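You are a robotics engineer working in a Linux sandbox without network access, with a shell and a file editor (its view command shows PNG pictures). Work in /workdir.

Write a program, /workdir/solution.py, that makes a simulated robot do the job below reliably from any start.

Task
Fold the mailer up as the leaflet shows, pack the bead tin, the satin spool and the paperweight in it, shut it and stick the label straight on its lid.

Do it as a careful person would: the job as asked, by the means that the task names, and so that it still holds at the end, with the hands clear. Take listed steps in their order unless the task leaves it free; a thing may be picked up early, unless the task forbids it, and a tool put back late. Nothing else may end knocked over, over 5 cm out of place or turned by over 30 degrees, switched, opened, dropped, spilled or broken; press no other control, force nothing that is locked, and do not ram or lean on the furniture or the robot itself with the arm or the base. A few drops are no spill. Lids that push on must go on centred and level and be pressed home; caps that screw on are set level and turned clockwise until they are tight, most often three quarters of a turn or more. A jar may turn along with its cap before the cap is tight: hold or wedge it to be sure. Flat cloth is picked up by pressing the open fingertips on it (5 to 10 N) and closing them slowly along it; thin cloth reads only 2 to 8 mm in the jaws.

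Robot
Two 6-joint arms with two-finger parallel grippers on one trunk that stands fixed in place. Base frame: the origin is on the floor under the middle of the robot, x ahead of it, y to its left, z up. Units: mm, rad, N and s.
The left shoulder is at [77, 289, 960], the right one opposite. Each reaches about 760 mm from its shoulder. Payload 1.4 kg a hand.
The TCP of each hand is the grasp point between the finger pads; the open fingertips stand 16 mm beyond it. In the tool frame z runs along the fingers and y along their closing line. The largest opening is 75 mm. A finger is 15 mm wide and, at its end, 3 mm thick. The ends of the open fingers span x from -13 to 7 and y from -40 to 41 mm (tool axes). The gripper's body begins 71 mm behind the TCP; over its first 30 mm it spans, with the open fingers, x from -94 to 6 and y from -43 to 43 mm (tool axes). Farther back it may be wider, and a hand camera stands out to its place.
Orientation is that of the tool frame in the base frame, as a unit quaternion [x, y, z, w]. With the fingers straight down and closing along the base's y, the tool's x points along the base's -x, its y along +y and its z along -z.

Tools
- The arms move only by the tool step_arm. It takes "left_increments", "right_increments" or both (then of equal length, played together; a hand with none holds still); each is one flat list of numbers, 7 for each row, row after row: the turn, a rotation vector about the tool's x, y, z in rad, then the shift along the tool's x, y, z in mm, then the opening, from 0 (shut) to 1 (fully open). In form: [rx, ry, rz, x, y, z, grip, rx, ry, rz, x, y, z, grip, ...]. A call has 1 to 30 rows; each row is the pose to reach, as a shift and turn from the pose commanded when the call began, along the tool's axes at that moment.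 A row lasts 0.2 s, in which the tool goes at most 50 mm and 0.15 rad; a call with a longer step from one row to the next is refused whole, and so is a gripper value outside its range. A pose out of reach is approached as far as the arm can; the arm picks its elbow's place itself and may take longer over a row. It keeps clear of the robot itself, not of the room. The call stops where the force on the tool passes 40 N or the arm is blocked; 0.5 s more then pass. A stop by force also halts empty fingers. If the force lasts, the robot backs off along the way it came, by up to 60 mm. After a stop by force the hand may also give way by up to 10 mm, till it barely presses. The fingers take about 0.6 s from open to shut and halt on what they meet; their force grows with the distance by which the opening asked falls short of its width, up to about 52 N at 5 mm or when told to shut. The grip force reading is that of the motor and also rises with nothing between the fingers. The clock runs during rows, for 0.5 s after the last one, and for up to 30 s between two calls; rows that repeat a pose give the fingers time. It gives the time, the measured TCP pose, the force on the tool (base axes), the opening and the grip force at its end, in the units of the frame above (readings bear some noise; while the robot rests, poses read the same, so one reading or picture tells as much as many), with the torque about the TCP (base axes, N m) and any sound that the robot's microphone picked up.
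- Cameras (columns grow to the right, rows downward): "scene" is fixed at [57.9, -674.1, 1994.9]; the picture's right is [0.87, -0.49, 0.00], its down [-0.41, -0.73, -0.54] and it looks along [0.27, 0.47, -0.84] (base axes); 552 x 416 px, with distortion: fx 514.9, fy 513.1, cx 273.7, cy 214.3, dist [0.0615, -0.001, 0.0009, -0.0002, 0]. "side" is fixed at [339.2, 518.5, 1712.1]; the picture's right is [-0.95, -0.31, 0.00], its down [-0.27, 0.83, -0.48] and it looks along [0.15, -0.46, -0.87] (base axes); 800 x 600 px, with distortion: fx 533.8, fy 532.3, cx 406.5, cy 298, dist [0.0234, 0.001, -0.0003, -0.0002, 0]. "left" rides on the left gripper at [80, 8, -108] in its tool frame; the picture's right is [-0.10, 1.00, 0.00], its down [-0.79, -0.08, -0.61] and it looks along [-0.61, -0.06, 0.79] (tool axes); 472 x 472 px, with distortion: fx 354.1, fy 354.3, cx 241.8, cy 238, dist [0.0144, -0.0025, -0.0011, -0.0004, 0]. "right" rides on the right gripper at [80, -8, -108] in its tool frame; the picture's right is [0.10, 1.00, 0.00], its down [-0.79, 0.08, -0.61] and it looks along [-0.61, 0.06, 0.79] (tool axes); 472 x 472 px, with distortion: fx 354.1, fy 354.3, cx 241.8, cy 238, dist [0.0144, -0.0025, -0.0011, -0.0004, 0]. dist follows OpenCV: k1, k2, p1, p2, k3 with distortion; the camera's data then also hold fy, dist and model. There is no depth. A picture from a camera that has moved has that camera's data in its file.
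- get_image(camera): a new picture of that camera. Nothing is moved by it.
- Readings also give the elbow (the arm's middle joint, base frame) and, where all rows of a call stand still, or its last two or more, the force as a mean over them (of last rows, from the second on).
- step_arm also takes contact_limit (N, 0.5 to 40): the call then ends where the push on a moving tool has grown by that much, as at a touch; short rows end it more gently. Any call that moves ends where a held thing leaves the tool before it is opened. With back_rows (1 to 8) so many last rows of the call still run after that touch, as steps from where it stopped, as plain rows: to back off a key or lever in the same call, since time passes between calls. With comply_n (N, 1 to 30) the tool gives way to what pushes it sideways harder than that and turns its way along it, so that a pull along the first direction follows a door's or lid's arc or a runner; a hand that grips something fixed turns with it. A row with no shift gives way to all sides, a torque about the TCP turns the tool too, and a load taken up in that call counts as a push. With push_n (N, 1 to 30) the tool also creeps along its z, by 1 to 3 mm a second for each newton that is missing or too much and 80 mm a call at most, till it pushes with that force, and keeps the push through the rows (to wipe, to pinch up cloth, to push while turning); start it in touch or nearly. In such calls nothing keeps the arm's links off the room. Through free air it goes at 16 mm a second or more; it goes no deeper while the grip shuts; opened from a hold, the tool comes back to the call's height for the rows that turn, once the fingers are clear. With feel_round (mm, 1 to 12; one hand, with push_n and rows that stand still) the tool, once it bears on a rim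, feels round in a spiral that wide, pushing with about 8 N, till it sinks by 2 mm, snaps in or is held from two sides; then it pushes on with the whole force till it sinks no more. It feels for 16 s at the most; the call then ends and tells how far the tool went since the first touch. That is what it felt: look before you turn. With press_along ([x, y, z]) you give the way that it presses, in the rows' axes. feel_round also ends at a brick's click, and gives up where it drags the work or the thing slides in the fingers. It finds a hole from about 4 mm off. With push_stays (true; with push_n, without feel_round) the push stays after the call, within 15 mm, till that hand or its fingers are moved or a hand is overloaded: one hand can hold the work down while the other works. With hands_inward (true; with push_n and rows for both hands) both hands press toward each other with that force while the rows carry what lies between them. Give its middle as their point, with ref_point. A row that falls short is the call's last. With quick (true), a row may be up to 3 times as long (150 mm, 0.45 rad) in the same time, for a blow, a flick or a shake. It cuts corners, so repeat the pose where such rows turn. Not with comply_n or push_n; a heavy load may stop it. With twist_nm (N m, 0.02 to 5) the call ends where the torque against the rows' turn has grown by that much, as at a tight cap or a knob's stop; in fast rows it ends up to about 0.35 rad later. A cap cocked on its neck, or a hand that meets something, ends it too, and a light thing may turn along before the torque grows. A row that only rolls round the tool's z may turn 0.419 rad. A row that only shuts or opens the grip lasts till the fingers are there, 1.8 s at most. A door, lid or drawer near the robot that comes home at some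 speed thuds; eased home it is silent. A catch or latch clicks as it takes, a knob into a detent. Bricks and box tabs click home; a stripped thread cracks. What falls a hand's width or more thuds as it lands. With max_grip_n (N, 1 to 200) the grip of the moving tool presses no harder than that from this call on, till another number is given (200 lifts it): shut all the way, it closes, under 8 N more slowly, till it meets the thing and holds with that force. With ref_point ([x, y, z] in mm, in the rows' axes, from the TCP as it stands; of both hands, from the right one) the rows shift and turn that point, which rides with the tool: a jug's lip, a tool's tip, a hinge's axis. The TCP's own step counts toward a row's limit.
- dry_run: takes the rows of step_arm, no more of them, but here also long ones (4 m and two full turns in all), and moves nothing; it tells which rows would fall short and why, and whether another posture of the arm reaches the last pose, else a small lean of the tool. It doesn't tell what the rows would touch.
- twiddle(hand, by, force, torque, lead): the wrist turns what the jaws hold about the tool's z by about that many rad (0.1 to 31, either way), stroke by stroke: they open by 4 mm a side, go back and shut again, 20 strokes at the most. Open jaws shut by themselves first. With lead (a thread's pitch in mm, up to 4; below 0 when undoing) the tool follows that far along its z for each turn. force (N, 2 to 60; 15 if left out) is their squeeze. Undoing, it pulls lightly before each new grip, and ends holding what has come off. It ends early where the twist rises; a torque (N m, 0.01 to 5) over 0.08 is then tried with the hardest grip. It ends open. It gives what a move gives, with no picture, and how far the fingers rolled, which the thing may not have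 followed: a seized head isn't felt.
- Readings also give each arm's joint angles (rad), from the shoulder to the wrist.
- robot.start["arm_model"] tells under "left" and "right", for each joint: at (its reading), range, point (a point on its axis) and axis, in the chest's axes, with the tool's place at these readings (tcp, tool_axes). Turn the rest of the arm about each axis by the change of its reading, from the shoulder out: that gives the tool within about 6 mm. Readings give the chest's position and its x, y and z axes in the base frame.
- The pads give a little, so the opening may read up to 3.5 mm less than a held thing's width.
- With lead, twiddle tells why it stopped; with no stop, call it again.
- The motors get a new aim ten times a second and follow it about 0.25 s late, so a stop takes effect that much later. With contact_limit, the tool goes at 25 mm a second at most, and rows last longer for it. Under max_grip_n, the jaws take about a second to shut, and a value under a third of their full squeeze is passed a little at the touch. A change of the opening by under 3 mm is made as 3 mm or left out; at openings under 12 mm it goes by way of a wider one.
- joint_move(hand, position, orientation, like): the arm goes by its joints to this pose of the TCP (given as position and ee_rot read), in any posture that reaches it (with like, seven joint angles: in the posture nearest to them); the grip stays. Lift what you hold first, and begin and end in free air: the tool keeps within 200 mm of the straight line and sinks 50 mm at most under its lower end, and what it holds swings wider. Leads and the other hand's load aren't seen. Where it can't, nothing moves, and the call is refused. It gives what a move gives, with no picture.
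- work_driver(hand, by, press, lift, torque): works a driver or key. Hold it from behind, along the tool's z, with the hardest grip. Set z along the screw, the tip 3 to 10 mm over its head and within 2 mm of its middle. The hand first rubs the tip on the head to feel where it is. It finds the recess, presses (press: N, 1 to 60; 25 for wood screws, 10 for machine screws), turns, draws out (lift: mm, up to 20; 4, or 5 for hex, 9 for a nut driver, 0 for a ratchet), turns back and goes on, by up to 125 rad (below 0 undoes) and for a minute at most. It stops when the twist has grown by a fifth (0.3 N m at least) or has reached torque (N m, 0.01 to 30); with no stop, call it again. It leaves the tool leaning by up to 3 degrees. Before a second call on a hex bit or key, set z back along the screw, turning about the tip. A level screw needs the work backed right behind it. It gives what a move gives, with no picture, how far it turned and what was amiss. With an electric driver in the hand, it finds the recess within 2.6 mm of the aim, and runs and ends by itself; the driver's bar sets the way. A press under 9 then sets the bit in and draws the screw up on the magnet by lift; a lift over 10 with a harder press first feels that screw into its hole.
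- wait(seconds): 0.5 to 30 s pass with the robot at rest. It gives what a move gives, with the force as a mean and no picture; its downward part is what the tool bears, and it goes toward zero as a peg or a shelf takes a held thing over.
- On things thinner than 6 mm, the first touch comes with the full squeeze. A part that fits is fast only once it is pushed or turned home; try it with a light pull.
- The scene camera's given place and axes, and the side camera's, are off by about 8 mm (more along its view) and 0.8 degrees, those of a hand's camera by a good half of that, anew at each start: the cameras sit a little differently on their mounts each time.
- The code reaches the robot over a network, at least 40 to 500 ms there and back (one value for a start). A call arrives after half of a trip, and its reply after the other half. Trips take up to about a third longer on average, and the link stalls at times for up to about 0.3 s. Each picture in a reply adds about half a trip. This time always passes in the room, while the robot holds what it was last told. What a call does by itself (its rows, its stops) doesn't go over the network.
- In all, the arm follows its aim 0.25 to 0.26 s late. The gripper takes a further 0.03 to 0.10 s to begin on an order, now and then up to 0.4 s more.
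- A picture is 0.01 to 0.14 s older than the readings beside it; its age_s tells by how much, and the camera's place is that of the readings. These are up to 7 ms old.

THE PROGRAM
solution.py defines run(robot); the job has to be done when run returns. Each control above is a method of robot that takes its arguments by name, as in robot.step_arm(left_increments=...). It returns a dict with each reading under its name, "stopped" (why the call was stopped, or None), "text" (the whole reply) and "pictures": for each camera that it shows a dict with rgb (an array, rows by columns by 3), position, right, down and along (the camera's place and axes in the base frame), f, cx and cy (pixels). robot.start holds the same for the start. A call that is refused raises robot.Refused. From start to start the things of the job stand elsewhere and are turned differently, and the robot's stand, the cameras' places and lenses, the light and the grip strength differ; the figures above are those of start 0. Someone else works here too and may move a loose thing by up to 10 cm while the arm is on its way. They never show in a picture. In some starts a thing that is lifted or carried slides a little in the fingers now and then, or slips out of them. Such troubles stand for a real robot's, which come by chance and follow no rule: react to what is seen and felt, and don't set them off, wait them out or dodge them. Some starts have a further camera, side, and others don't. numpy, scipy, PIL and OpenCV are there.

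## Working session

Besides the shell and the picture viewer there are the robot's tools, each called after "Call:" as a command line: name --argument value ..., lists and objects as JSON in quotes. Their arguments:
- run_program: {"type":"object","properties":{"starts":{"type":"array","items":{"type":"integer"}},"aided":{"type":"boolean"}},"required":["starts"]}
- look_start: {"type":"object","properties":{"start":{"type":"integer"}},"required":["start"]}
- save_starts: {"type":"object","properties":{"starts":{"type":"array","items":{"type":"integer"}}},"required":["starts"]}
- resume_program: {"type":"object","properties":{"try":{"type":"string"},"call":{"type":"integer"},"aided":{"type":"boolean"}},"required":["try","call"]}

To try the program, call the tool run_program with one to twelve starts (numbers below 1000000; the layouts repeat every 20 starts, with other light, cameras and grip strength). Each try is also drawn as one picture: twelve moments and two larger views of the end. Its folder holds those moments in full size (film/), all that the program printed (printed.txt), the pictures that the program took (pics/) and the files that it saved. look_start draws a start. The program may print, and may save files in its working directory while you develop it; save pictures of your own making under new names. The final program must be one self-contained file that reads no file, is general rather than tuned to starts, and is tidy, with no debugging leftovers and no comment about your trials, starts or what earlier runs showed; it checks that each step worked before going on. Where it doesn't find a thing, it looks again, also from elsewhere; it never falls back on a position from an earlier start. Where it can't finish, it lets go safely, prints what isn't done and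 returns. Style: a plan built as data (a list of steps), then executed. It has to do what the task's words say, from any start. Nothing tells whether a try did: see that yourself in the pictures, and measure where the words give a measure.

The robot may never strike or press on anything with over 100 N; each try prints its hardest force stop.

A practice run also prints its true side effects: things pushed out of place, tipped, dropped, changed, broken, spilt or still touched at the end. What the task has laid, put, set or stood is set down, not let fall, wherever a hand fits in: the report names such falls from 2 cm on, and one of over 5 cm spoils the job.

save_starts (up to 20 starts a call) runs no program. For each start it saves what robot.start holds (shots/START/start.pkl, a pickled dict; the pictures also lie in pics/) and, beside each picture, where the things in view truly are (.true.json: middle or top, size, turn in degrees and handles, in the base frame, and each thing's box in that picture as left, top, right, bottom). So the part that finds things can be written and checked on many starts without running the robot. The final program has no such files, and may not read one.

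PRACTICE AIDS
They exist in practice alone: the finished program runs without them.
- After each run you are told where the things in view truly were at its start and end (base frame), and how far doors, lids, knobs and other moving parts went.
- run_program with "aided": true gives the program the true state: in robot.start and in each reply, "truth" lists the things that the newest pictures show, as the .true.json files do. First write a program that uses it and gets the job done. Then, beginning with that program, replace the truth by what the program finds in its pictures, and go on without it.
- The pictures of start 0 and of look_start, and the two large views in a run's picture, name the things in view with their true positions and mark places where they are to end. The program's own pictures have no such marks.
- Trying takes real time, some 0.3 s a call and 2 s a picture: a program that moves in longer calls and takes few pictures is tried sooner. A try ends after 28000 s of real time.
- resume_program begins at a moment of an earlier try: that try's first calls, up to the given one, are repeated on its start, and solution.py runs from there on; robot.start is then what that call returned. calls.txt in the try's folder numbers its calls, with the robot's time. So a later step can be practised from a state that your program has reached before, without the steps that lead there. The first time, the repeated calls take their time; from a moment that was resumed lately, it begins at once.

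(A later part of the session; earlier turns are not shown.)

```bash
cd /workdir && ls -la . src dev && wc -l src/* && cat src/10_geom.py src/15_cam.py src/20_arm.py
```

```text
.:
total 188
drwxr-xr-x 11 agent agent  4096 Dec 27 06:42 .
drwxr-xr-x 22 root  root   4096 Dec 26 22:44 ..
drwxr-xr-x  2 agent agent  4096 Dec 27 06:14 __pycache__
-rwxr-xr-x  1 agent agent   523 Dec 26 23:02 build.sh
-rw-r--r--  1 agent agent   767 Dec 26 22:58 calib1.py
-rw-r--r--  1 agent agent  2219 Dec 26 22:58 calib2.py
-rwxr-xr-x  1 agent agent   251 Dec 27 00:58 chk.sh
drwxr-xr-x  2 agent agent  4096 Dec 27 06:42 dev
-rw-r--r--  1 agent agent  5550 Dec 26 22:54 fitshape.py
-rw-r--r--  1 agent agent  1048 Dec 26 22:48 hin.py
-rwxr-xr-x  1 agent agent   457 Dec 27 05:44 last.sh
-rw-r--r--  1 agent agent   930 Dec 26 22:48 ov.py
drwxr-xr-x  2 agent agent  4096 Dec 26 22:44 pics
drwxr-xr-x 93 agent agent  4096 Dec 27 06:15 runs
drwxr-xr-x 22 agent agent  4096 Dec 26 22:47 shots
-rw-r--r--  1 agent agent 91936 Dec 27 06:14 solution.py
drwxr-xr-x  2 agent agent  4096 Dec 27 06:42 src
drwxr-xr-x  2 agent agent  4096 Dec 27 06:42 src_old1
drwxr-xr-x  3 agent agent  4096 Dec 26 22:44 start0
-rw-r--r--  1 agent agent   489 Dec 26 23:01 t1.py
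-rw-r--r--  1 agent agent  1453 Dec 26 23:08 t2.py
-rw-r--r--  1 agent agent  1029 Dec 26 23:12 t3.py
-rw-r--r--  1 agent agent  1547 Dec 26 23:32 t4.py
drwxr-xr-x  2 agent agent  4096 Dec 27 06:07 v

dev:
total 104
drwxr-xr-x  2 agent agent 4096 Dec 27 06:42 .
drwxr-xr-x 11 agent agent 4096 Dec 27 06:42 ..
-rw-r--r--  1 agent agent 1316 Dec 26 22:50 cam.py
-rw-r--r--  1 agent agent 1517 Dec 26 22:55 e1.py
-rw-r--r--  1 agent agent 1639 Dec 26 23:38 e2.py
-rw-r--r--  1 agent agent  512 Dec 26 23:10 e3.py
-rw-r--r--  1 agent agent  102 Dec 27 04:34 e4.py
-rw-r--r--  1 agent agent  319 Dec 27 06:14 e5.py
-rw-r--r--  1 agent agent  561 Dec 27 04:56 e6.py
-rw-r--r--  1 agent agent 1491 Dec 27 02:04 e7.py
-rw-r--r--  1 agent agent  308 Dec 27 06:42 ed.py
-rw-r--r--  1 agent agent 2744 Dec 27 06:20 feas.py
-rw-r--r--  1 agent agent 8907 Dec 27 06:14 help.py
-rw-r--r--  1 agent agent  521 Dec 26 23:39 kfit.py
-rw-r--r--  1 agent agent 1519 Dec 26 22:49 kin.py
-rw-r--r--  1 agent agent 5845 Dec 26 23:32 layouts.pkl
-rw-r--r--  1 agent agent 2684 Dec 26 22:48 lib0.py
-rw-r--r--  1 agent agent 2289 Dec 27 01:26 mock.py
-rw-r--r--  1 agent agent  679 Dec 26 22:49 mont.py
-rw-r--r--  1 agent agent 1344 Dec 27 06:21 off.py
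-rw-r--r--  1 agent agent 1231 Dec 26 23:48 prim.py
-rw-r--r--  1 agent agent 2620 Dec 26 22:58 shape.py
-rw-r--r--  1 agent agent 1602 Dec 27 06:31 survey.py

src:
total 120
drwxr-xr-x  2 agent agent  4096 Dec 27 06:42 .
drwxr-xr-x 11 agent agent  4096 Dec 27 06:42 ..
-rw-r--r--  1 agent agent  2602 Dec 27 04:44 10_geom.py
-rw-r--r--  1 agent agent  4440 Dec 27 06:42 15_cam.py
-rw-r--r--  1 agent agent 14166 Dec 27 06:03 20_arm.py
-rw-r--r--  1 agent agent  5303 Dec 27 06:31 30_blank.py
-rw-r--r--  1 agent agent  6733 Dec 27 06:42 32_model.py
-rw-r--r--  1 agent agent  3374 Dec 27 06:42 34_find.py
-rw-r--r--  1 agent agent  4037 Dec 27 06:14 40_job.py
-rw-r--r--  1 agent agent  9647 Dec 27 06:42 50_moves.py
-rw-r--r--  1 agent agent  6133 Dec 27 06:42 55_shift.py
-rw-r--r--  1 agent agent 25034 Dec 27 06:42 60_fold.py
-rw-r--r--  1 agent agent  1604 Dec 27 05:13 70_pack.py
-rw-r--r--  1 agent agent  3678 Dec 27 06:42 75_lid.py
-rw-r--r--  1 agent agent  3077 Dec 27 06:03 78_label.py
  100 src/10_geom.py
   82 src/15_cam.py
  255 src/20_arm.py
   99 src/30_blank.py
  131 src/32_model.py
   56 src/34_find.py
   74 src/40_job.py
  141 src/50_moves.py
   92 src/55_shift.py
  370 src/60_fold.py
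   23 src/70_pack.py
   54 src/75_lid.py
   45 src/78_label.py
 1522 total
"""Fold the mailer, pack it, shut it and label it.

Units are mm, degrees (for card and hand angles) and rad (for joints). The flat blank serves as the target by which
both arms and all cameras are calibrated; from then on poses are those of the true fingertips.
"""
import copy
from functools import partial
from itertools import product

import cv2
import numpy as np
from scipy.ndimage import map_coordinates
from scipy.optimize import least_squares
from scipy.spatial import cKDTree
from scipy.spatial.transform import Rotation, Slerp

TABLE = 740.0                       # height of the table's top
X, Y, Z = np.eye(3)


class Failed(Exception):
    """A step did not do what it should."""


class Slipped(Failed):
    """What the fingers held has left them."""


# ---------------------------------------------------------------- geometry

def vec(*v):
    return np.array(v, float)


def unit(v):
    return v / (np.linalg.norm(v, axis=-1, keepdims=True) + 1e-12)


def turn(axis, degrees):
    return Rotation.from_rotvec(np.radians(degrees) * unit(np.asarray(axis, float))).as_matrix()


def exp_rot(v):
    return Rotation.from_rotvec(v).as_matrix()


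def log_rot(R):
    return Rotation.from_matrix(R).as_rotvec()


def sind(a):
    return np.sin(np.radians(a))


def cosd(a):
    return np.cos(np.radians(a))


def wrap(degrees, period=360.0):
    return (degrees + period / 2) % period - period / 2


class Pose:
    """A rigid placement: pose(points) maps points out of it, a * b chains two."""

    def __init__(self, p=(0, 0, 0), R=np.eye(3)):
        self.p, self.R = np.array(p, float), np.array(R, float)

    def __call__(self, points):
        return np.asarray(points, float) @ self.R.T + self.p

    def __mul__(self, other):
        return Pose(self(other.p), self.R @ other.R)

    def inv(self):
        return Pose(-self.R.T @ self.p, self.R.T)

    def shifted(self, d):
        return Pose(self.p + d, self.R)

    def towards(self, other, t):
        return Pose(self.p + (other.p - self.p) * t, self.R @ exp_rot(log_rot(self.R.T @ other.R) * t))

    @property
    def yaw(self):
        return np.degrees(np.arctan2(self.R[1, 0], self.R[0, 0]))


def flat(x, y, yaw, z=TABLE):
    return Pose((x, y, z), turn(Z, yaw))


def hinge(point, axis, degrees):
    R = turn(axis, degrees)
    return Pose(point - R @ point, R)


def hand(yaw=0.0, lean=0.0, towards=0.0):
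    """Fingers down and turned by yaw (at 0 the camera looks along x), then leant so that they point to a bearing."""
    return turn(turn(Z, towards) @ -Y, lean) @ turn(Z, yaw) @ np.diag([-1.0, 1.0, -1.0])


# ---------------------------------------------------------------- cameras

CELL = 4.0                          # of maps of the table


def level_grid(z):
    return np.stack(np.meshgrid(60 + CELL * np.arange(215), -650 + CELL * np.arange(350), [z], indexing="ij"), -1)[:, :, 0]


class Camera:
    """One picture with its lens and place."""

    def __init__(self, data):
        axes = np.array([data["right"], data["down"], data["along"]], float).T
        self.pose = Pose(data["position"], Rotation.from_matrix(axes).as_matrix())
        self.focal, self.centre = vec(data["f"], data.get("fy", data["f"])), vec(data["cx"], data["cy"])
        self.dist = np.array(data.get("dist", np.zeros(5)), float)
        self.rgb = np.ascontiguousarray(data["rgb"])
        logs = np.log(self.rgb.astype(np.float32) + 4)
        self.tint = np.dstack([logs[..., 0] - logs[..., 1], logs[..., 2] - logs[..., 1], logs[..., 1]])    # red, blue, light
        self.pink = self.tint[..., 0] + self.tint[..., 1]
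        self.free = np.ones(self.pink.shape, np.uint8)      # where the robot does not stand in the picture
        dark = cv2.morphologyEx((self.rgb.max(axis=2) < 70).astype(np.uint8), cv2.MORPH_OPEN, np.ones((5, 5)))
        self.hidden = cv2.dilate(dark, np.ones((5, 5)))

    def at(self, pose):
        other = copy.copy(self)
        other.pose = pose
        return other

    def pixels(self, local):
        """Pixels of points given in the camera's own axes."""
        x, y = (local[..., i] / np.maximum(local[..., 2], 1.0) for i in (0, 1))
        r2 = np.minimum(x * x + y * y, 3.0)
        k1, k2, p1, p2, _ = self.dist
        radial = 1 + k1 * r2 + k2 * r2 * r2
        return np.stack([x * radial + 2 * p1 * x * y + p2 * (r2 + 2 * x * x),
                         y * radial + 2 * p2 * x * y + p1 * (r2 + 2 * y * y)], axis=-1) * self.focal + self.centre

    def project(self, points):
        return self.pixels((np.asarray(points, float) - self.pose.p) @ self.pose.R)

    def on_level(self, pixels, z):
        """Where the pixels' rays meet a level plane."""
        K = np.array([[self.focal[0], 0, self.centre[0]], [0, self.focal[1], self.centre[1]], [0, 0, 1]])
        xy = cv2.undistortPoints(np.asarray(pixels, float).reshape(-1, 1, 2), K, self.dist).reshape(-1, 2)
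        rays = np.c_[xy, np.ones(len(xy))] @ self.pose.R.T
        return self.pose.p + rays * (z - self.pose.p[2]) / rays[:, 2:]

    def sample(self, image, points, outside=0):
        """The image's values at a grid of points in space."""
        uv = self.project(points).astype(np.float32)
        return cv2.remap(image, uv[..., 0], uv[..., 1], cv2.INTER_LINEAR, borderValue=outside)

    def balance(self, wood):
        """Take tints from that of the bare table."""
        self.tint, self.pink = self.tint - wood, self.pink - wood[0] - wood[1]

    def wood(self, y):
        """The tint of the bare table, from what the picture shows of it round a strip along x."""
        grid = level_grid(TABLE)[55:130, max(0, int(y) + 330) // 4:(int(y) + 970) // 4]
        tints = self.sample(self.tint, grid)[self.sample(self.free & (1 - self.hidden), grid) > 0]
        pink = tints[:, 0] + tints[:, 1]
        return np.median(tints[pink < np.percentile(pink, 15) + 0.2], axis=0) if len(pink) > 100 else None

    def card_edges(self, points, along, outward, reach):
        """Seek the step from card to no card across each projected edge point: (found, pixel, normal)."""
        uv = self.project(points)
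        tangent = unit(self.project(points + 0.5 * along) - uv)
        normal = np.c_[-tangent[:, 1], tangent[:, 0]]
        normal *= np.sign(((self.project(points + outward) - uv) * normal).sum(axis=1))[:, None]
        t = np.arange(-reach - 1.5, reach + 1.6, 0.5)
        grid = (uv[:, None] + t[:, None] * normal[:, None])[..., ::-1].transpose(2, 0, 1)
        value, hidden = map_coordinates(self.pink, grid, order=1), map_coordinates(self.hidden, grid, order=0, cval=1) > 0
        step, t = np.where(hidden[:, :-6] | hidden[:, 6:], 0, value[:, :-6] - value[:, 6:]), t[3:-3]
        best = np.argmax(step * (1 - 0.3 * np.abs(t) / reach), axis=1)
        peak = step[np.arange(len(best)), best]
        weight = np.clip(step - 0.6 * peak[:, None], 0, None) * (np.abs(t - t[best, None]) < 3)
        offset = (weight * t).sum(axis=1) / (weight.sum(axis=1) + 1e-9)
        return peak > 0.2, uv + offset[:, None] * normal, normal


# ---------------------------------------------------------------- arms

TIP = vec(0, 0, 16)                 # the fingertips, from the TCP
PAD = vec(0, 0, -11)                # where the pads bear, from the fingertips
OPENING = 75.0
PINS = 60.0, 32.0                   # the openings of a hand that holds the mailer down
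STICTION = vec(2, 6, 4, 4, 4, 4) / 1000       # how far each joint stays behind its aim
STIFFNESS = vec(75, 75, 72, 15.5, 11, 10) * 1000    # of the motors, in N mm a rad
FLEX = vec(2, 0.8, 2.2, 5, 9, 10) / 1e6             # of the links, which the readings don't show, in rad a N mm
BACKLASH = vec(2, 1, 0, 0, 0.3, 0.3) / 1000   # how far each link stays behind its motor
# What is calibrated, as (expected value, spread): joint zeros; turn and shift of the camera's mount; turn and shift of
# the arm's foot; give of the joints under the arm's weight.
ARM_PRIOR = np.array([(0, .03)] * 3 + [(0, .07)] * 3 + [(0, .005)] * 3 + [(0, 3.5)] * 3 + [(0, .01), (-.015, .015), (0, .03)]
                     + [(0, 20)] * 3 + [(.006, .005), (.025, .012), (.13, .05), (.22, .08)]).T


class Press:
    """A force that the hand is to exert at a point given from the fingertips, in the hand's axes."""

    def __init__(self, force=(0, 0, 0), at=(0, 0, 0), torque=(0, 0, 0)):
        self.force, self.at, self.torque = np.array([force, at, torque], float)

    def wrench(self, pose):
        return np.r_[self.force, np.cross(pose.R @ self.at, self.force) + self.torque]


class Key:
    """One moment of a stroke: the fingertips' pose and opening, what they press with, the panels' angles then, and
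    by how many degrees the touch is aslant to the way that the panel goes."""

    def __init__(self, pose, opening, press=Press(), angles=None, slant=0.0):
        self.pose, self.opening, self.press, self.angles, self.slant = pose, opening, press, angles, slant
        self.holds = False          # whether the fingertip must be found to hold an edge here
        self.pinch = False          # whether the fingers are to shut here
        self.firm = False           # whether the fingertips must have got here before they go on
        self.peak = False           # whether the stroke has done its work here

    def shifted(self, d):
        return Key(self.pose.shifted(d), self.opening, angles=self.angles)

    def aimed(self, off):
        return Key(self.pose.shifted(off), self.opening, self.press, self.angles)

    def backed(self, distance):
        return self.shifted(-distance * self.pose.R[:, 2])


class Arm:
    """Kinematics of one arm, as its motors read them and as they truly are."""

    def __init__(self, start, name):
        model = start["arm_model"][name]
        chest = Pose(start["chest position"], np.array(start["chest axes"]).T)
        self.name, self.side = name, 1 if name == "left" else -1
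        self.joints = [i for i, a in enumerate(model["axis"]) if np.any(a)]
        self.zero, self.limits = np.array(model["at"])[self.joints], np.array(model["range"])[self.joints]
        self.points = chest(model["point"])[self.joints]
        self.axes = unit(np.array(model["axis"])[self.joints] @ chest.R.T)
        self.cross = np.array([np.cross(np.eye(3), a) for a in self.axes])
        self.tool = chest * Pose(model["tcp"], Rotation.from_matrix(np.array(model["tool_axes"]).T).as_matrix())
        self.mount = self.tool.inv() * Camera(start["pictures"][name]).pose
        self.errors = ARM_PRIOR[0].copy()
        self.q = self.zero.copy()           # as last read
        self.aim = self.zero.copy()         # where the joints should be
        self.sent = self.tool               # the pose last commanded
        self.drift = np.zeros(6)            # which way each joint last went, -1 to 1
        self.trim = np.zeros(6)             # added to the aim to make up for what the readings show
        self.grip = 1.0
        self.load = 0.0                     # the radius of what the fingers carry
        self.wrench = np.zeros(6)           # the force and torque that the hand is told to exert

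    def chain(self, q):
        """TCP place and axes, joint places and joint axes, for any array of joint readings."""
        R, t = np.eye(3), np.zeros(3)
        points, axes = np.empty(q.shape + (3,)), np.empty(q.shape + (3,))
        d = (q - self.zero)[..., None, None]
        turns = np.eye(3) + np.sin(d) * self.cross + (1 - np.cos(d)) * (self.cross @ self.cross)
        for j in range(6):
            points[..., j, :], axes[..., j, :] = R @ self.points[j] + t, R @ self.axes[j]
            R = R @ turns[..., j, :, :]
            t = points[..., j, :] - R @ self.points[j]
        return R @ self.tool.p + t, R @ self.tool.R, points, axes

    def true_chain(self, q, drift=0.0, errors=None):
        """The same for the true arm, with the fingertips' place for the TCP's."""
        e = self.errors if errors is None else errors
        p, R, points, axes = self.chain(q)
        load = np.zeros(q.shape)
        for centre, last, mass in ((points[..., 2, :], 2, 1.5), (points[..., 3, :], 3, 1.2), (p - R @ vec(44, 0, 110), 5, 1)):
            arm = centre[..., None, :] - points[..., :last, :]
            load[..., :last] += mass * (arm[..., 0] * axes[..., :last, 1] - arm[..., 1] * axes[..., :last, 0]) / 1000
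        p, R, points, axes = self.chain(q + e[:6] + load * np.r_[0, e[18:22], 0] - drift * BACKLASH)
        foot, about = exp_rot(e[12:15]), vec(380, 100, TABLE)
        shift = about - foot @ about + e[15:18]
        return (p + R @ TIP) @ foot.T + shift, foot @ R, points @ foot.T + shift, axes @ foot.T

    def true_mount(self, errors=None):
        """The camera, from the fingertips."""
        e = self.errors if errors is None else errors
        return Pose(self.mount.p + e[9:12] - TIP, exp_rot(e[6:9]) @ self.mount.R)

    def torques(self, q, wrench):
        tip, _, points, axes = self.true_chain(q)
        return (np.cross(axes, tip[..., None, :] - points) * wrench[..., None, :3] + axes * wrench[..., None, 3:]).sum(axis=-1)

    def give(self, q, wrench):
        """How far the joints' aims must lead for the hand to exert this."""
        return self.torques(q, wrench) * (1 / STIFFNESS + FLEX)

    @property
    def pose(self):
        return Pose(*self.true_chain(self.q - FLEX * self.torques(self.q, self.wrench), self.drift)[:2])

    @property
    def felt(self):
        """The force that the fingertips exert, from how far the joints are behind their aims."""
        torques = (self.aim + self.give(self.aim, self.wrench) - self.q) * STIFFNESS
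        levers = self.torques(self.q, np.eye(6)[:3]).T
        weights = 1 / (STICTION * STIFFNESS + 0.1 * np.abs(torques))
        return np.linalg.lstsq(levers * weights[:, None], torques * weights, rcond=None)[0]

    @property
    def goal(self):
        return Pose(*self.true_chain(self.aim)[:2])

    def solve(self, poses, q=None):
        """Joint readings that bring the fingertips to these poses, and how far each is from the joints' ends."""
        p, R = np.array([a.p for a in poses]), np.array([a.R for a in poses])
        q = np.broadcast_to(self.aim if q is None else q, (len(poses), 6)).copy()
        size, busy = np.full(len(q), np.inf), np.arange(len(q))
        for _ in range(40):
            at, axes_at, points, axes = self.true_chain(q[busy])
            miss = np.c_[(p[busy] - at) / 200, log_rot(R[busy] @ axes_at.swapaxes(1, 2))]
            before, size[busy] = size[busy], np.linalg.norm(miss, axis=1)
            J = np.concatenate([np.cross(axes, at[:, None] - points) / 200, axes], axis=2)
            damping = (1e-4 + 0.05 * size[busy])[:, None, None] * np.eye(6)
            step = np.linalg.solve(J @ J.swapaxes(1, 2) + damping, J @ miss[..., None])[..., 0]
            q[busy] += step / np.maximum(1, np.abs(step).max(axis=1, keepdims=True) / 0.4)
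            busy = busy[(size[busy] > 2e-4) & (size[busy] < 0.97 * before)]
            if not len(busy):
                break
        room = np.minimum(q - self.limits[:, 0], self.limits[:, 1] - q)
        room[:, 2] = np.minimum(room[:, 2], q[:, 2] - 0.3)
        return q, np.where(size < 2e-3, room.min(axis=1), -1.0)

    def posture(self, poses):
        """Solve from the arm's usual posture, turned towards each pose."""
        d = np.array([a.p for a in poses]) - self.points[0]
        q = np.tile(vec(0, 0.7, 1.4, 0.9, 1.57, 0), (len(poses), 1))
        q[:, 0] = np.arctan2(d[:, 1], d[:, 0]) * self.axes[0, 2]
        return self.solve(poses, q)

    def line(self, *stops, step=30.0, swing=7.0):
        """Rows along straight lines. A stop is a pose, or else an opening in mm or a Press for the poses after it."""
        poses, grips, wrenches, last, grip, wrench, press = [], [], [], self.goal, self.grip, self.wrench, None
        for stop in stops:
            if isinstance(stop, Press):
                press = stop
            elif not isinstance(stop, Pose):
                grip = min(1.0, stop / OPENING)
            else:
                after = wrench if press is None else press.wrench(stop)
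                angle = np.degrees(np.linalg.norm(log_rot(last.R.T @ stop.R)))
                n = int(np.ceil(max(np.linalg.norm(stop.p - last.p) / step, angle / swing, np.abs(after - wrench)[:3].max() / 4, 1e-3)))
                poses += [last.towards(stop, (i + 1) / n) for i in range(n)]
                grips += [grip] * n
                wrenches += list(np.linspace(wrench, after, n + 1)[1:])
                last, wrench = stop, after
        q, room = self.posture(poses)
        if room.min() < 0.03:
            raise Failed(f"the {self.name} hand cannot reach {poses[room.argmin()].p.round()}")
        return list(zip(q, grips, wrenches))

    def sweep(self, pose, opening=None):
        """Rows that turn the joints evenly to a pose."""
        (q,), (room,) = self.posture([pose])
        if room < 0.03:
            raise Failed(f"the {self.name} hand cannot reach {pose.p.round()}")
        return self.sweep_joints(q, opening=opening)

    def sweep_joints(self, *stops, opening=None):
        """Rows that turn the joints evenly through these readings, easing off and in."""
        grip, path = self.grip if opening is None else min(1.0, opening / OPENING), np.array([self.aim, *stops])
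        gone = np.r_[0, np.cumsum((np.abs(np.diff(path, axis=0)) * vec(1, 1, 1, 0.8, 0.8, 0.7)).max(axis=1) + 1e-6)]
        t = np.linspace(0, 1, 4 + int(gone[-1] / 0.075))[1:]
        return [(q, grip, np.zeros(6)) for q in np.transpose([np.interp(t * t * (3 - 2 * t) * gone[-1], gone, j) for j in path.T])]

    def commands(self, rows):
        """The TCP poses to send for these rows: ahead of their aims by what the joints stick and give."""
        out, aim, drift, last = [], self.aim, self.drift, self.sent
        for q, grip, wrench in rows:
            drift = np.clip(drift + (q - aim) / 0.002, -1, 1)
            pose = Pose(*self.chain(q + drift * STICTION + self.give(q, wrench) + self.trim)[:2])
            n = int(max(np.linalg.norm(pose.p - last.p) / 48, np.linalg.norm(log_rot(last.R.T @ pose.R)) / 0.145)) + 1
            out += [(last.towards(pose, (i + 1) / n), grip, q, drift, wrench) for i in range(n)]
            aim, last = q, pose
        return out


class Machine:
    """The robot: plays rows on both arms and keeps their state."""

    def __init__(self, robot):
        self.robot, self.reply = robot, robot.start
        self.left, self.right = self.arms = [Arm(robot.start, name) for name in ("left", "right")]
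        self.read(robot.start)

    def read(self, reply):
        self.reply = reply
        for arm in self.arms:
            tcp = Pose(reply[arm.name + "_position"], Rotation.from_quat(reply[arm.name + "_ee_rot"]).as_matrix())
            arm.q = np.array(reply[arm.name + "_joint angles"])[arm.joints]
            p, R, points, axes = arm.chain(arm.q)
            J = np.c_[np.cross(axes, p - points) / 0.1, axes / 0.001].T
            miss = np.r_[(tcp.p - p) / 0.1, log_rot(tcp.R @ R.T) / 0.001]
            arm.q += np.linalg.solve(J.T @ J + np.eye(6) / 0.001 ** 2, J.T @ miss)
            arm.tcp, arm.opening = tcp, reply[arm.name + "_opening"]
            arm.force = np.array(reply[arm.name + "_contact_force"])

    def play(self, rows, **options):
        """Play {arm: rows} together; the shorter list waits at its end. Tells what was heard."""
        plans = {arm: arm.commands(r) for arm, r in rows.items()}
        count, heard = max(map(len, plans.values())), ""
        for first in range(0, count, 30):
            args = {}
            for arm, plan in plans.items():
                part = (plan + plan[-1:] * count)[first:min(count, first + 30)]
                steps = [(arm.sent.inv() * pose, grip) for pose, grip, *_ in part]
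                args[arm.name + "_increments"] = [float(v) for s, grip in steps for v in (*log_rot(s.R), *s.p, grip)]
                arm.sent, arm.grip, arm.aim, arm.drift, arm.wrench = part[-1]
            self.read(self.robot.step_arm(**args, **options))
            heard += str(self.reply["text"].partition("heard:")[2].split("\n")[0])
            if self.reply["stopped"] or "out of reach" in self.reply["text"]:
                for arm in plans:
                    arm.sent, arm.aim, arm.trim, arm.wrench = arm.tcp, arm.q.copy(), np.zeros(6), np.zeros(6)
                if "held thing left" in str(self.reply["stopped"]):
                    raise Slipped(self.reply["stopped"])
                raise Failed(f"the arm stopped short: {self.reply['stopped'] or 'out of reach'}")
        return heard

    def move(self, arm, *stops, step=30.0, swing=7.0, **options):
        return self.play({arm: arm.line(*stops, step=step, swing=swing)}, **options)

    def settle(self):
        """Wait till the arms have stopped swinging."""
        for _ in range(5):
            before = np.array([arm.q for arm in self.arms])
            self.read(self.robot.wait(seconds=0.6))
            if np.abs(before - [arm.q for arm in self.arms]).max() < 0.0015:
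                break

    def picture(self, name):
        return Camera(self.robot.get_image(camera=name)["pictures"][name])
```

```bash
cd /workdir && cat src/30_blank.py src/32_model.py src/34_find.py
```

```text
# ---------------------------------------------------------------- the mailer
# Its frame: the origin is under the middle of the floor, x points to the lid, y to the left.

CARD = 2.2
HALF_X, HALF_Y, WALL, LID = 54.0, 88.3, 63.0, 104.5
EAR_Y, WING_Y, ROLL = 84.7, 76.5, 6.7
# Cut edges of the left half of the flat blank, with the card on their right.
CUTS = [[(-106.6, 0), (-108, 5.4), (-112, 9.4), (-117.4, 10.8), (-117.4, 86)],
        [(-115, 89), (-114, 108.6), (-99.1, 135.1), (-61, 135.1)], [(-55.8, 137), (-55.8, 151)],
        [(-51.6, 160), (-48.6, 219.4), (-41, 219.4)], [(-15, 219.4), (15, 219.4)], [(41, 219.4), (48.6, 219.4), (51.6, 160)],
        [(55.8, 151), (55.8, 137)], [(61, 135.1), (99.1, 135.1), (114, 108.6), (115, 92)],
        [(122.2, 92), (129.4, 103), (138.7, 113), (162.8, 131), (196.1, 131), (214.9, 78.2)],
        [(226, 72.8), (265, 72.5), (278.5, 58), (278.5, 0)]]
SLOTS = [[(x, 79.9), (x + 21.1, 79.9), (x + 21.1, 83.5), (x, 83.5), (x, 79.9)] for x in (17.7, -38.8)]


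def edge_points(lines, spacing=3.0):
    """Points on the top face along these cuts and their mirror images, with the cuts' directions and outward normals."""
    points, along = [], []
    for line in lines:
        for a, b in zip(np.array(line), np.array(line)[1:]):
            n = max(1, int(np.linalg.norm(b - a) / spacing))
            points += [(*(a + (b - a) * (i + 1) / (n + 1)), CARD) for i in range(n)]
            along += [(*unit(b - a), 0)] * n
    return [np.vstack([v, v * vec(1, -1, 1)]) for v in (np.array(points), np.array(along), np.cross(Z, along))]


FLAT_EDGES = edge_points(CUTS + SLOTS)


def flat_edges(camera, blank, reach):
    """The flat blank's edges that a picture shows: points in the blank's frame, pixels and normals."""
    points, along, outward = FLAT_EDGES
    found, pixels, normals = camera.card_edges(blank(points), along @ blank.R.T, outward @ blank.R.T, reach)
    return points[found], pixels[found], normals[found]


def place_camera(camera, blank, seeds, reaches, spread=(0.04, 8.0)):
    """Move a camera till the flat blank's outline fits its picture: (share of the edges that fit, camera, edges)."""
    def moved(v):
        return camera.at(camera.pose * Pose(v[3:] * spread[1], exp_rot(v[:3] * spread[0])))

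    fits = []
    for v in seeds:
        for reach in reaches:
            points, pixels, normals = flat_edges(moved(v), blank, reach)
            fit = least_squares(lambda v: np.r_[((moved(v).project(blank(points)) - pixels) * normals).sum(axis=1),
                                                v * min(1, reach / 12)], v, loss="cauchy", f_scale=reach / 5, max_nfev=6)
            v = fit.x
        good = np.abs(fit.fun[:-6]) < 1.2
        in_view = np.sum(moved(v).sample(1 - camera.hidden, blank(FLAT_EDGES[0])[None]) > 0)
        fits.append((good.sum() / max(in_view, 120), moved(v), (points[good], pixels[good], normals[good])))
        if fits[-1][0] > 0.85:
            break
    return max(fits, key=lambda fit: fit[0])


# ---------------------------------------------------------------- calibration

FINGER_ENDS = np.array([(6, -39, -1.0), (6, 39, -1.0)])      # the open fingers' corners that a hand's camera sees


def finger_ends(cameras, mount):
    """The pixels of the open fingers' ends, from what stays dark in all of a hand's pictures."""
    grey = np.percentile([c.rgb.max(axis=2) / np.median(c.rgb[:150].max(axis=2)) for c in cameras], 65, axis=0)
    ends = []
    for u0, v0 in cameras[0].at(mount).project(FINGER_ENDS).round().astype(int):
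        window = grey[v0 - 45:v0 + 50, u0 - 40:u0 + 40]
        dark, light = np.percentile(window, 4), np.median(window[:6])
        _, labels, stats, _ = cv2.connectedComponentsWithStats((window < (dark + light) / 2).astype(np.uint8))
        finger = max(set(labels[-1]) - {0}, key=lambda i: stats[i, 4])
        top = stats[finger, 1]
        u = int(round(np.nonzero(labels[top:top + 4] == finger)[1].mean()))
        end = window[top - 4:top + 5, u - 8:u + 9]
        cover = np.clip((np.median(end[:2]) - end) / (np.median(end[:2]) - end[-1].min()), 0, 1)
        cover[cover < 0.15] = 0
        ends.append((u0 - 40 + u + (cover[:8] * np.arange(-8, 9)).sum() / cover[:8].sum(),
                     v0 - 45 + top + 4.5 - cover[:, 7:10].mean(axis=1).sum()))
    return np.array(ends)


def fit_arm(arm, views, blank, ends=None):
    """Set the arm's errors so that its views of the blank, and of its own fingers, fit. Gives the misfit in pixels."""
    q, drift = np.array([v[0] for v in views]), np.array([v[1] for v in views])

    def misfit(u):
        errors = ARM_PRIOR[0] + u * ARM_PRIOR[1]
        mount, out = arm.true_mount(errors), [u]
        for p, R, (_, _, camera, (points, pixels, normals)) in zip(*arm.true_chain(q, drift, errors)[:2], views):
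            out.append(((camera.at(Pose(p, R) * mount).project(blank(points[::3])) - pixels[::3]) * normals[::3]).sum(axis=1) / 3)
        if ends is not None:
            out.append((views[0][2].at(mount).project(FINGER_ENDS) - ends).ravel() / 0.15)
        return np.concatenate(out)

    fit = least_squares(misfit, (arm.errors - ARM_PRIOR[0]) / ARM_PRIOR[1], max_nfev=10)
    arm.errors = ARM_PRIOR[0] + fit.x * ARM_PRIOR[1]
    return 3 * np.sqrt(np.mean(fit.fun[len(arm.errors):] ** 2))


def panel_table():
    """Each panel, parents first: (parent, the middle of its crease, the bearing it lies out along, its outline)."""
    def both(*half):
        return [*half, *[(x, -y) for x, y in half[::-1]]]

    panels = {"floor": (None, (0, 0), 0, both((-HALF_X, HALF_Y), (HALF_X, HALF_Y))),
              "front wall": ("floor", (-HALF_X, 0), 180, both((-117.4, 86), (-HALF_X, 86))),
              "back wall": ("floor", (HALF_X, 0), 0, both((HALF_X, 86), (117, 86))),
              "lid": ("back wall", (117, 0), 0, both((117, 77.5), (221.5, 77.5))),
              "tuck": ("lid", (221.5, 0), 0, both((221.5, 72.7), (265, 72.5), (278.5, 58)))}
    ear = [(56.5, EAR_Y), (115, EAR_Y), (114, 108.6), (99.1, 135.1), (57, 135.1)]
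    wing = [(118, WING_Y), (122.2, 92), (129.4, 103), (138.7, 113), (162.8, 131), (196.1, 131), (215.5, WING_Y)]
    for side, s in (("left", 1), ("right", -1)):
        for name, parent, (x, y), outline in (
                ("front ear", "front wall", (-85.5, EAR_Y), [(-x, y) for x, y in ear]),
                ("back ear", "back wall", (85.5, EAR_Y), ear),
                ("outer wall", "floor", (0, HALF_Y), [(-55.8, HALF_Y), (-55.8, 151.3), (55.8, 151.3), (55.8, HALF_Y)]),
                ("wall top", side + " outer wall", (0, 151.3), [(-53, 151.3), (-52, 158), (52, 158), (53, 151.3)]),
                ("inner wall", side + " wall top", (0, 158), [(-51.6, 158), (-48.6, 219.4), (48.6, 219.4), (51.6, 158)]),
                ("lid wing", "lid", (170, WING_Y), wing)):
            panels[f"{side} {name}"] = (parent, (x, s * y), s * 90, [(x, s * y) for x, y in outline])
    return panels


PANELS = panel_table()
SIDES = {"left": 1, "right": -1}
COVER = [(117, 76), (265, 73), (278.5, 58), (278.5, -58), (265, -73), (117, -76)]     # the lid with its flap unfolded


def crease_frame(name):
    """A crease's frame in the flat blank: x runs out along the panel, y along the crease."""
    _, (x, y), bearing, _ = PANELS[name]
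    return flat(x, y, bearing, CARD / 2)


def strength(name):
    """The moment at which a crease yields, in N mm."""
    outline = crease_frame(name).inv()(np.c_[PANELS[name][3], np.zeros(len(PANELS[name][3]))])
    return 1.3 * np.ptp(outline[outline[:, 0] < 3, 1])


def rest_after(peak):
    """Card springs back: where a crease rests after it has been folded this far."""
    return 0.575 * (peak - 10)


def peak_for(rest):
    return 10 + rest / 0.575


def panel_poses(box, angles):
    """For each panel, the pose that takes the flat blank's points to where that panel has them."""
    poses = {"floor": box}
    for name, (parent, *_) in list(PANELS.items())[1:]:
        crease = crease_frame(name)
        poses[name] = poses[parent] * hinge(crease.p, -crease.R[:, 1], angles[name])
    return poses


# ---------------------------------------------------------------- keeping clear

class Slab:
    """A convex outline with a thickness, as something to keep clear of."""

    def __init__(self, pose, outline, low, high):
        corners = np.array(outline, float)
        normals = unit((np.roll(corners, -1, axis=0) - corners) @ np.array([[0, -1.0], [1, 0]]))
        self.normals = normals * np.sign(((corners - corners.mean(axis=0)) * normals).sum(axis=1))[:, None]
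        self.pose, self.offsets, self.low, self.high = pose, (corners * self.normals).sum(axis=1), low, high

    def distance(self, points):
        p = (points - self.pose.p) @ self.pose.R
        across, up = (p[..., :2] @ self.normals.T - self.offsets).max(axis=-1), np.maximum(self.low - p[..., 2], p[..., 2] - self.high)
        return np.hypot(np.maximum(across, 0), np.maximum(up, 0)) + np.minimum(np.maximum(across, up), 0)


def block(pose, half_x, half_y, height):
    return Slab(pose, [(half_x, half_y), (half_x, -half_y), (-half_x, -half_y), (-half_x, half_y)], -50, height)


PLINTH = block(flat(-22, 0, 0), 200, 430, 128)      # the robot's own stand
TRUNK = block(flat(-60, 0, 0), 200, 400, 330)


HANDS = np.array([hand(yaw, lean, towards * 360 / count) for yaw in np.arange(-135, 136, 22.5)
                  for lean, count in ((0, 1), (17, 8), (34, 12), (50, 16), (66, 16)) for towards in range(count)])


def hand_balls(side):
    """Balls that fill a shut hand, from its fingertips: x, y, z, radius, and the share of the opening they move by."""
    balls = [(x, s * r, z, r, s / 2) for z, r, n in ((-13, 3.3, 3), (-23, 4.7, 3), (-35, 6.5, 3), (-49, 9, 3), (-63, 12, 3))
             for x in np.linspace(0.75 * z - 6 + r, 6 - r, n) for s in (-1, 1)]
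    balls += [(x, s * 32, -85, 11, s / 8) for x in (-83, -55, -28, -1) for s in (-1, 0, 1)]
    balls += [(-44, 0, z, 30, 0) for z in (-120, -150)] + [(88, side * 8, -131, 21, 0), (55, side * 5, -118, 14, 0), (20, 0, -110, 16, 0)]
    return np.array(balls)


FINGER_BALLS = 30                                   # how many of them belong to the fingers


def arm_balls(arm, rows, sent=False):
    """Centres (row, ball, 3) and radii of the balls that fill a hand and its arm: as they are, or as commanded."""
    q = np.array([row[0] for row in rows])
    tip, R, joints, axes = arm.true_chain(q)
    if sent:
        tip, R, joints, axes = arm.chain(q + arm.give(q, np.array([row[2] for row in rows])))
        tip = tip + R @ TIP
    balls, openings = hand_balls(arm.side), OPENING * np.array([row[1] for row in rows])
    local = balls[:, :3] + openings[:, None, None] * balls[:, 4:] * Y
    wrist = tip - R @ vec(44, 0, 182)
    links = [tip - R @ vec(0, 0, 5 if arm.load else 100), wrist, joints[:, 4], joints[:, 4] + 0.8 * (joints[:, 4] - wrist), (wrist + joints[:, 3]) / 2]
    links += [joints[:, a] + t * (joints[:, a - 1] - joints[:, a]) for a in (3, 2) for t in (0, 0.2, 0.4, 0.6, 0.8)]
    centres = np.concatenate([tip[:, None] + local @ R.swapaxes(1, 2), np.stack(links, axis=1)], axis=1)
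    return centres, np.r_[balls[:, 3], arm.load, 32, 32, 42, 34, np.full(10, 40.0)]


def gap(mine, theirs):
    """For each row of one set of balls, the least gap to any row of another."""
    (centres, radii), (others, sizes) = mine, theirs
    points = centres.reshape(-1, 3)
    gaps = [cKDTree(others[:, sizes == size].reshape(-1, 3)).query(points)[0] - size for size in np.unique(sizes)]
    return (np.min(gaps, axis=0).reshape(centres.shape[:2]) - radii).min(axis=1)


def finger_edges(opening, side):
    """Points along the edges of one finger, from the middle between the fingertips, and the edges' directions."""
    s = np.r_[np.arange(0, 30, 0.75), np.arange(30, 68, 2)]
    edges = np.array([np.c_[x, side * (opening / 2 + y), -s] for x in (6 + 0 * s, -6 - 0.75 * s) for y in (0 * s, 2.7 + 0.28 * s)])
    return np.stack([edges, unit(np.gradient(edges, axis=1))]).reshape(2, -1, 3)


# ---------------------------------------------------------------- finding things

BOARD, ITEM, FEEDER = 9.0, 18.0, 75.0       # heights
ROUND = [(cosd(a), sind(a)) for a in range(0, 360, 15)]
ITEMS = {"paperweight": 24 * np.array([(1, 1), (1, -1), (-1, -1), (-1, 1)]), "satin spool": 25 * np.array(ROUND), "bead tin": 24 * np.array(ROUND)}
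LABEL = np.array([(45, 30), (45, -30), (-45, -30), (-45, 30)])
# How like each thing a pixel is, from -1 to 1 once clipped, by how much redder, bluer and lighter it is than the table.
LOOKS = {"mailer": lambda red, blue, light: (red + blue - 0.26) / 0.12,
         "table": lambda red, blue, light: (light + 0.5) / 0.2,
         "leaflet": lambda red, blue, light: np.minimum(blue - 0.1, 0.1 - red) / 0.06,
         "feeder": lambda red, blue, light: np.minimum(-light - 0.7, blue) / 0.2,
         "label": lambda red, blue, light: np.minimum((light + 0.45) / 0.2, (blue - 0.1) / 0.05),
         "bead tin": lambda red, blue, light: (-red - 0.42) / 0.2,
         "satin spool": lambda red, blue, light: (-blue - 0.36) / 0.2,
         "paperweight": lambda red, blue, light: (blue - 0.54) / 0.15}


def likeness(camera, name):
    return np.clip(LOOKS[name](*camera.tint.transpose(2, 0, 1)), -1, 1)


def hide_robot(camera, arms):
    """Mark where the arms stand in a picture."""
    for arm in arms:
        pose = arm.pose
        body = [(x, y, z) for x in (-94, 8) for y in (-62, 62) for z in (-84, -100)]
        own = np.linalg.norm((pose * arm.true_mount()).p - camera.pose.p) < 30
        for part in [finger_edges(arm.opening, side)[0] for side in (-1, 1)] + [body] if own else []:
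            hull = cv2.convexHull(np.int32(camera.project(pose(part))))
            cv2.fillPoly(camera.free, [hull], 0)
            cv2.polylines(camera.free, [hull], True, 0, 14)
        centres, radii = arm_balls(arm, [(arm.q, arm.grip)])
        for centre, radius in zip(camera.pose.inv()(centres[0]), radii + 14) if not own else []:
            if centre[2] > 100:
                cv2.circle(camera.free, camera.pixels(centre).astype(int).tolist(), int(camera.focal[0] * radius / centre[2]), 0, -1)
    camera.free[[0, -1]] = camera.free[:, [0, -1]] = 0


def spot(cameras, name, z, outline, yaws, rim, allowed):
    """Slide an outline over a map of what the pictures show at a height: (how well it fits at best, its pose there)."""
    grid = level_grid(z)
    seen = np.array([camera.sample(camera.free, grid) for camera in cameras], np.float32)
    evidence = (seen * [camera.sample(likeness(camera, name), grid) for camera in cameras]).sum(axis=0) / (seen.sum(axis=0) + 0.3)
    half, best = int((np.linalg.norm(outline, axis=1).max() + rim) / CELL), (-np.inf,)
    for yaw in yaws:
        shape, corners = np.zeros((2 * half + 1,) * 2, np.float32), np.int32((outline @ turn(Z, yaw)[:2, :2].T / CELL + half)[:, ::-1].round())
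        cv2.polylines(shape, [corners], False, -1, int(2 * rim / CELL))
        cv2.fillPoly(shape, [corners], 1)
        shape = np.where(shape > 0, 1 / np.sum(shape > 0), shape / np.sum(shape < 0)).astype(np.float32)
        score = cv2.filter2D(evidence, -1, shape, borderType=cv2.BORDER_CONSTANT) / 2
        score[~allowed(grid)] = -1
        i, j = np.unravel_index(score.argmax(), score.shape)
        best = max(best, (score[i, j], *grid[i, j, :2], yaw))
    return best[0], flat(*best[1:], z)
```

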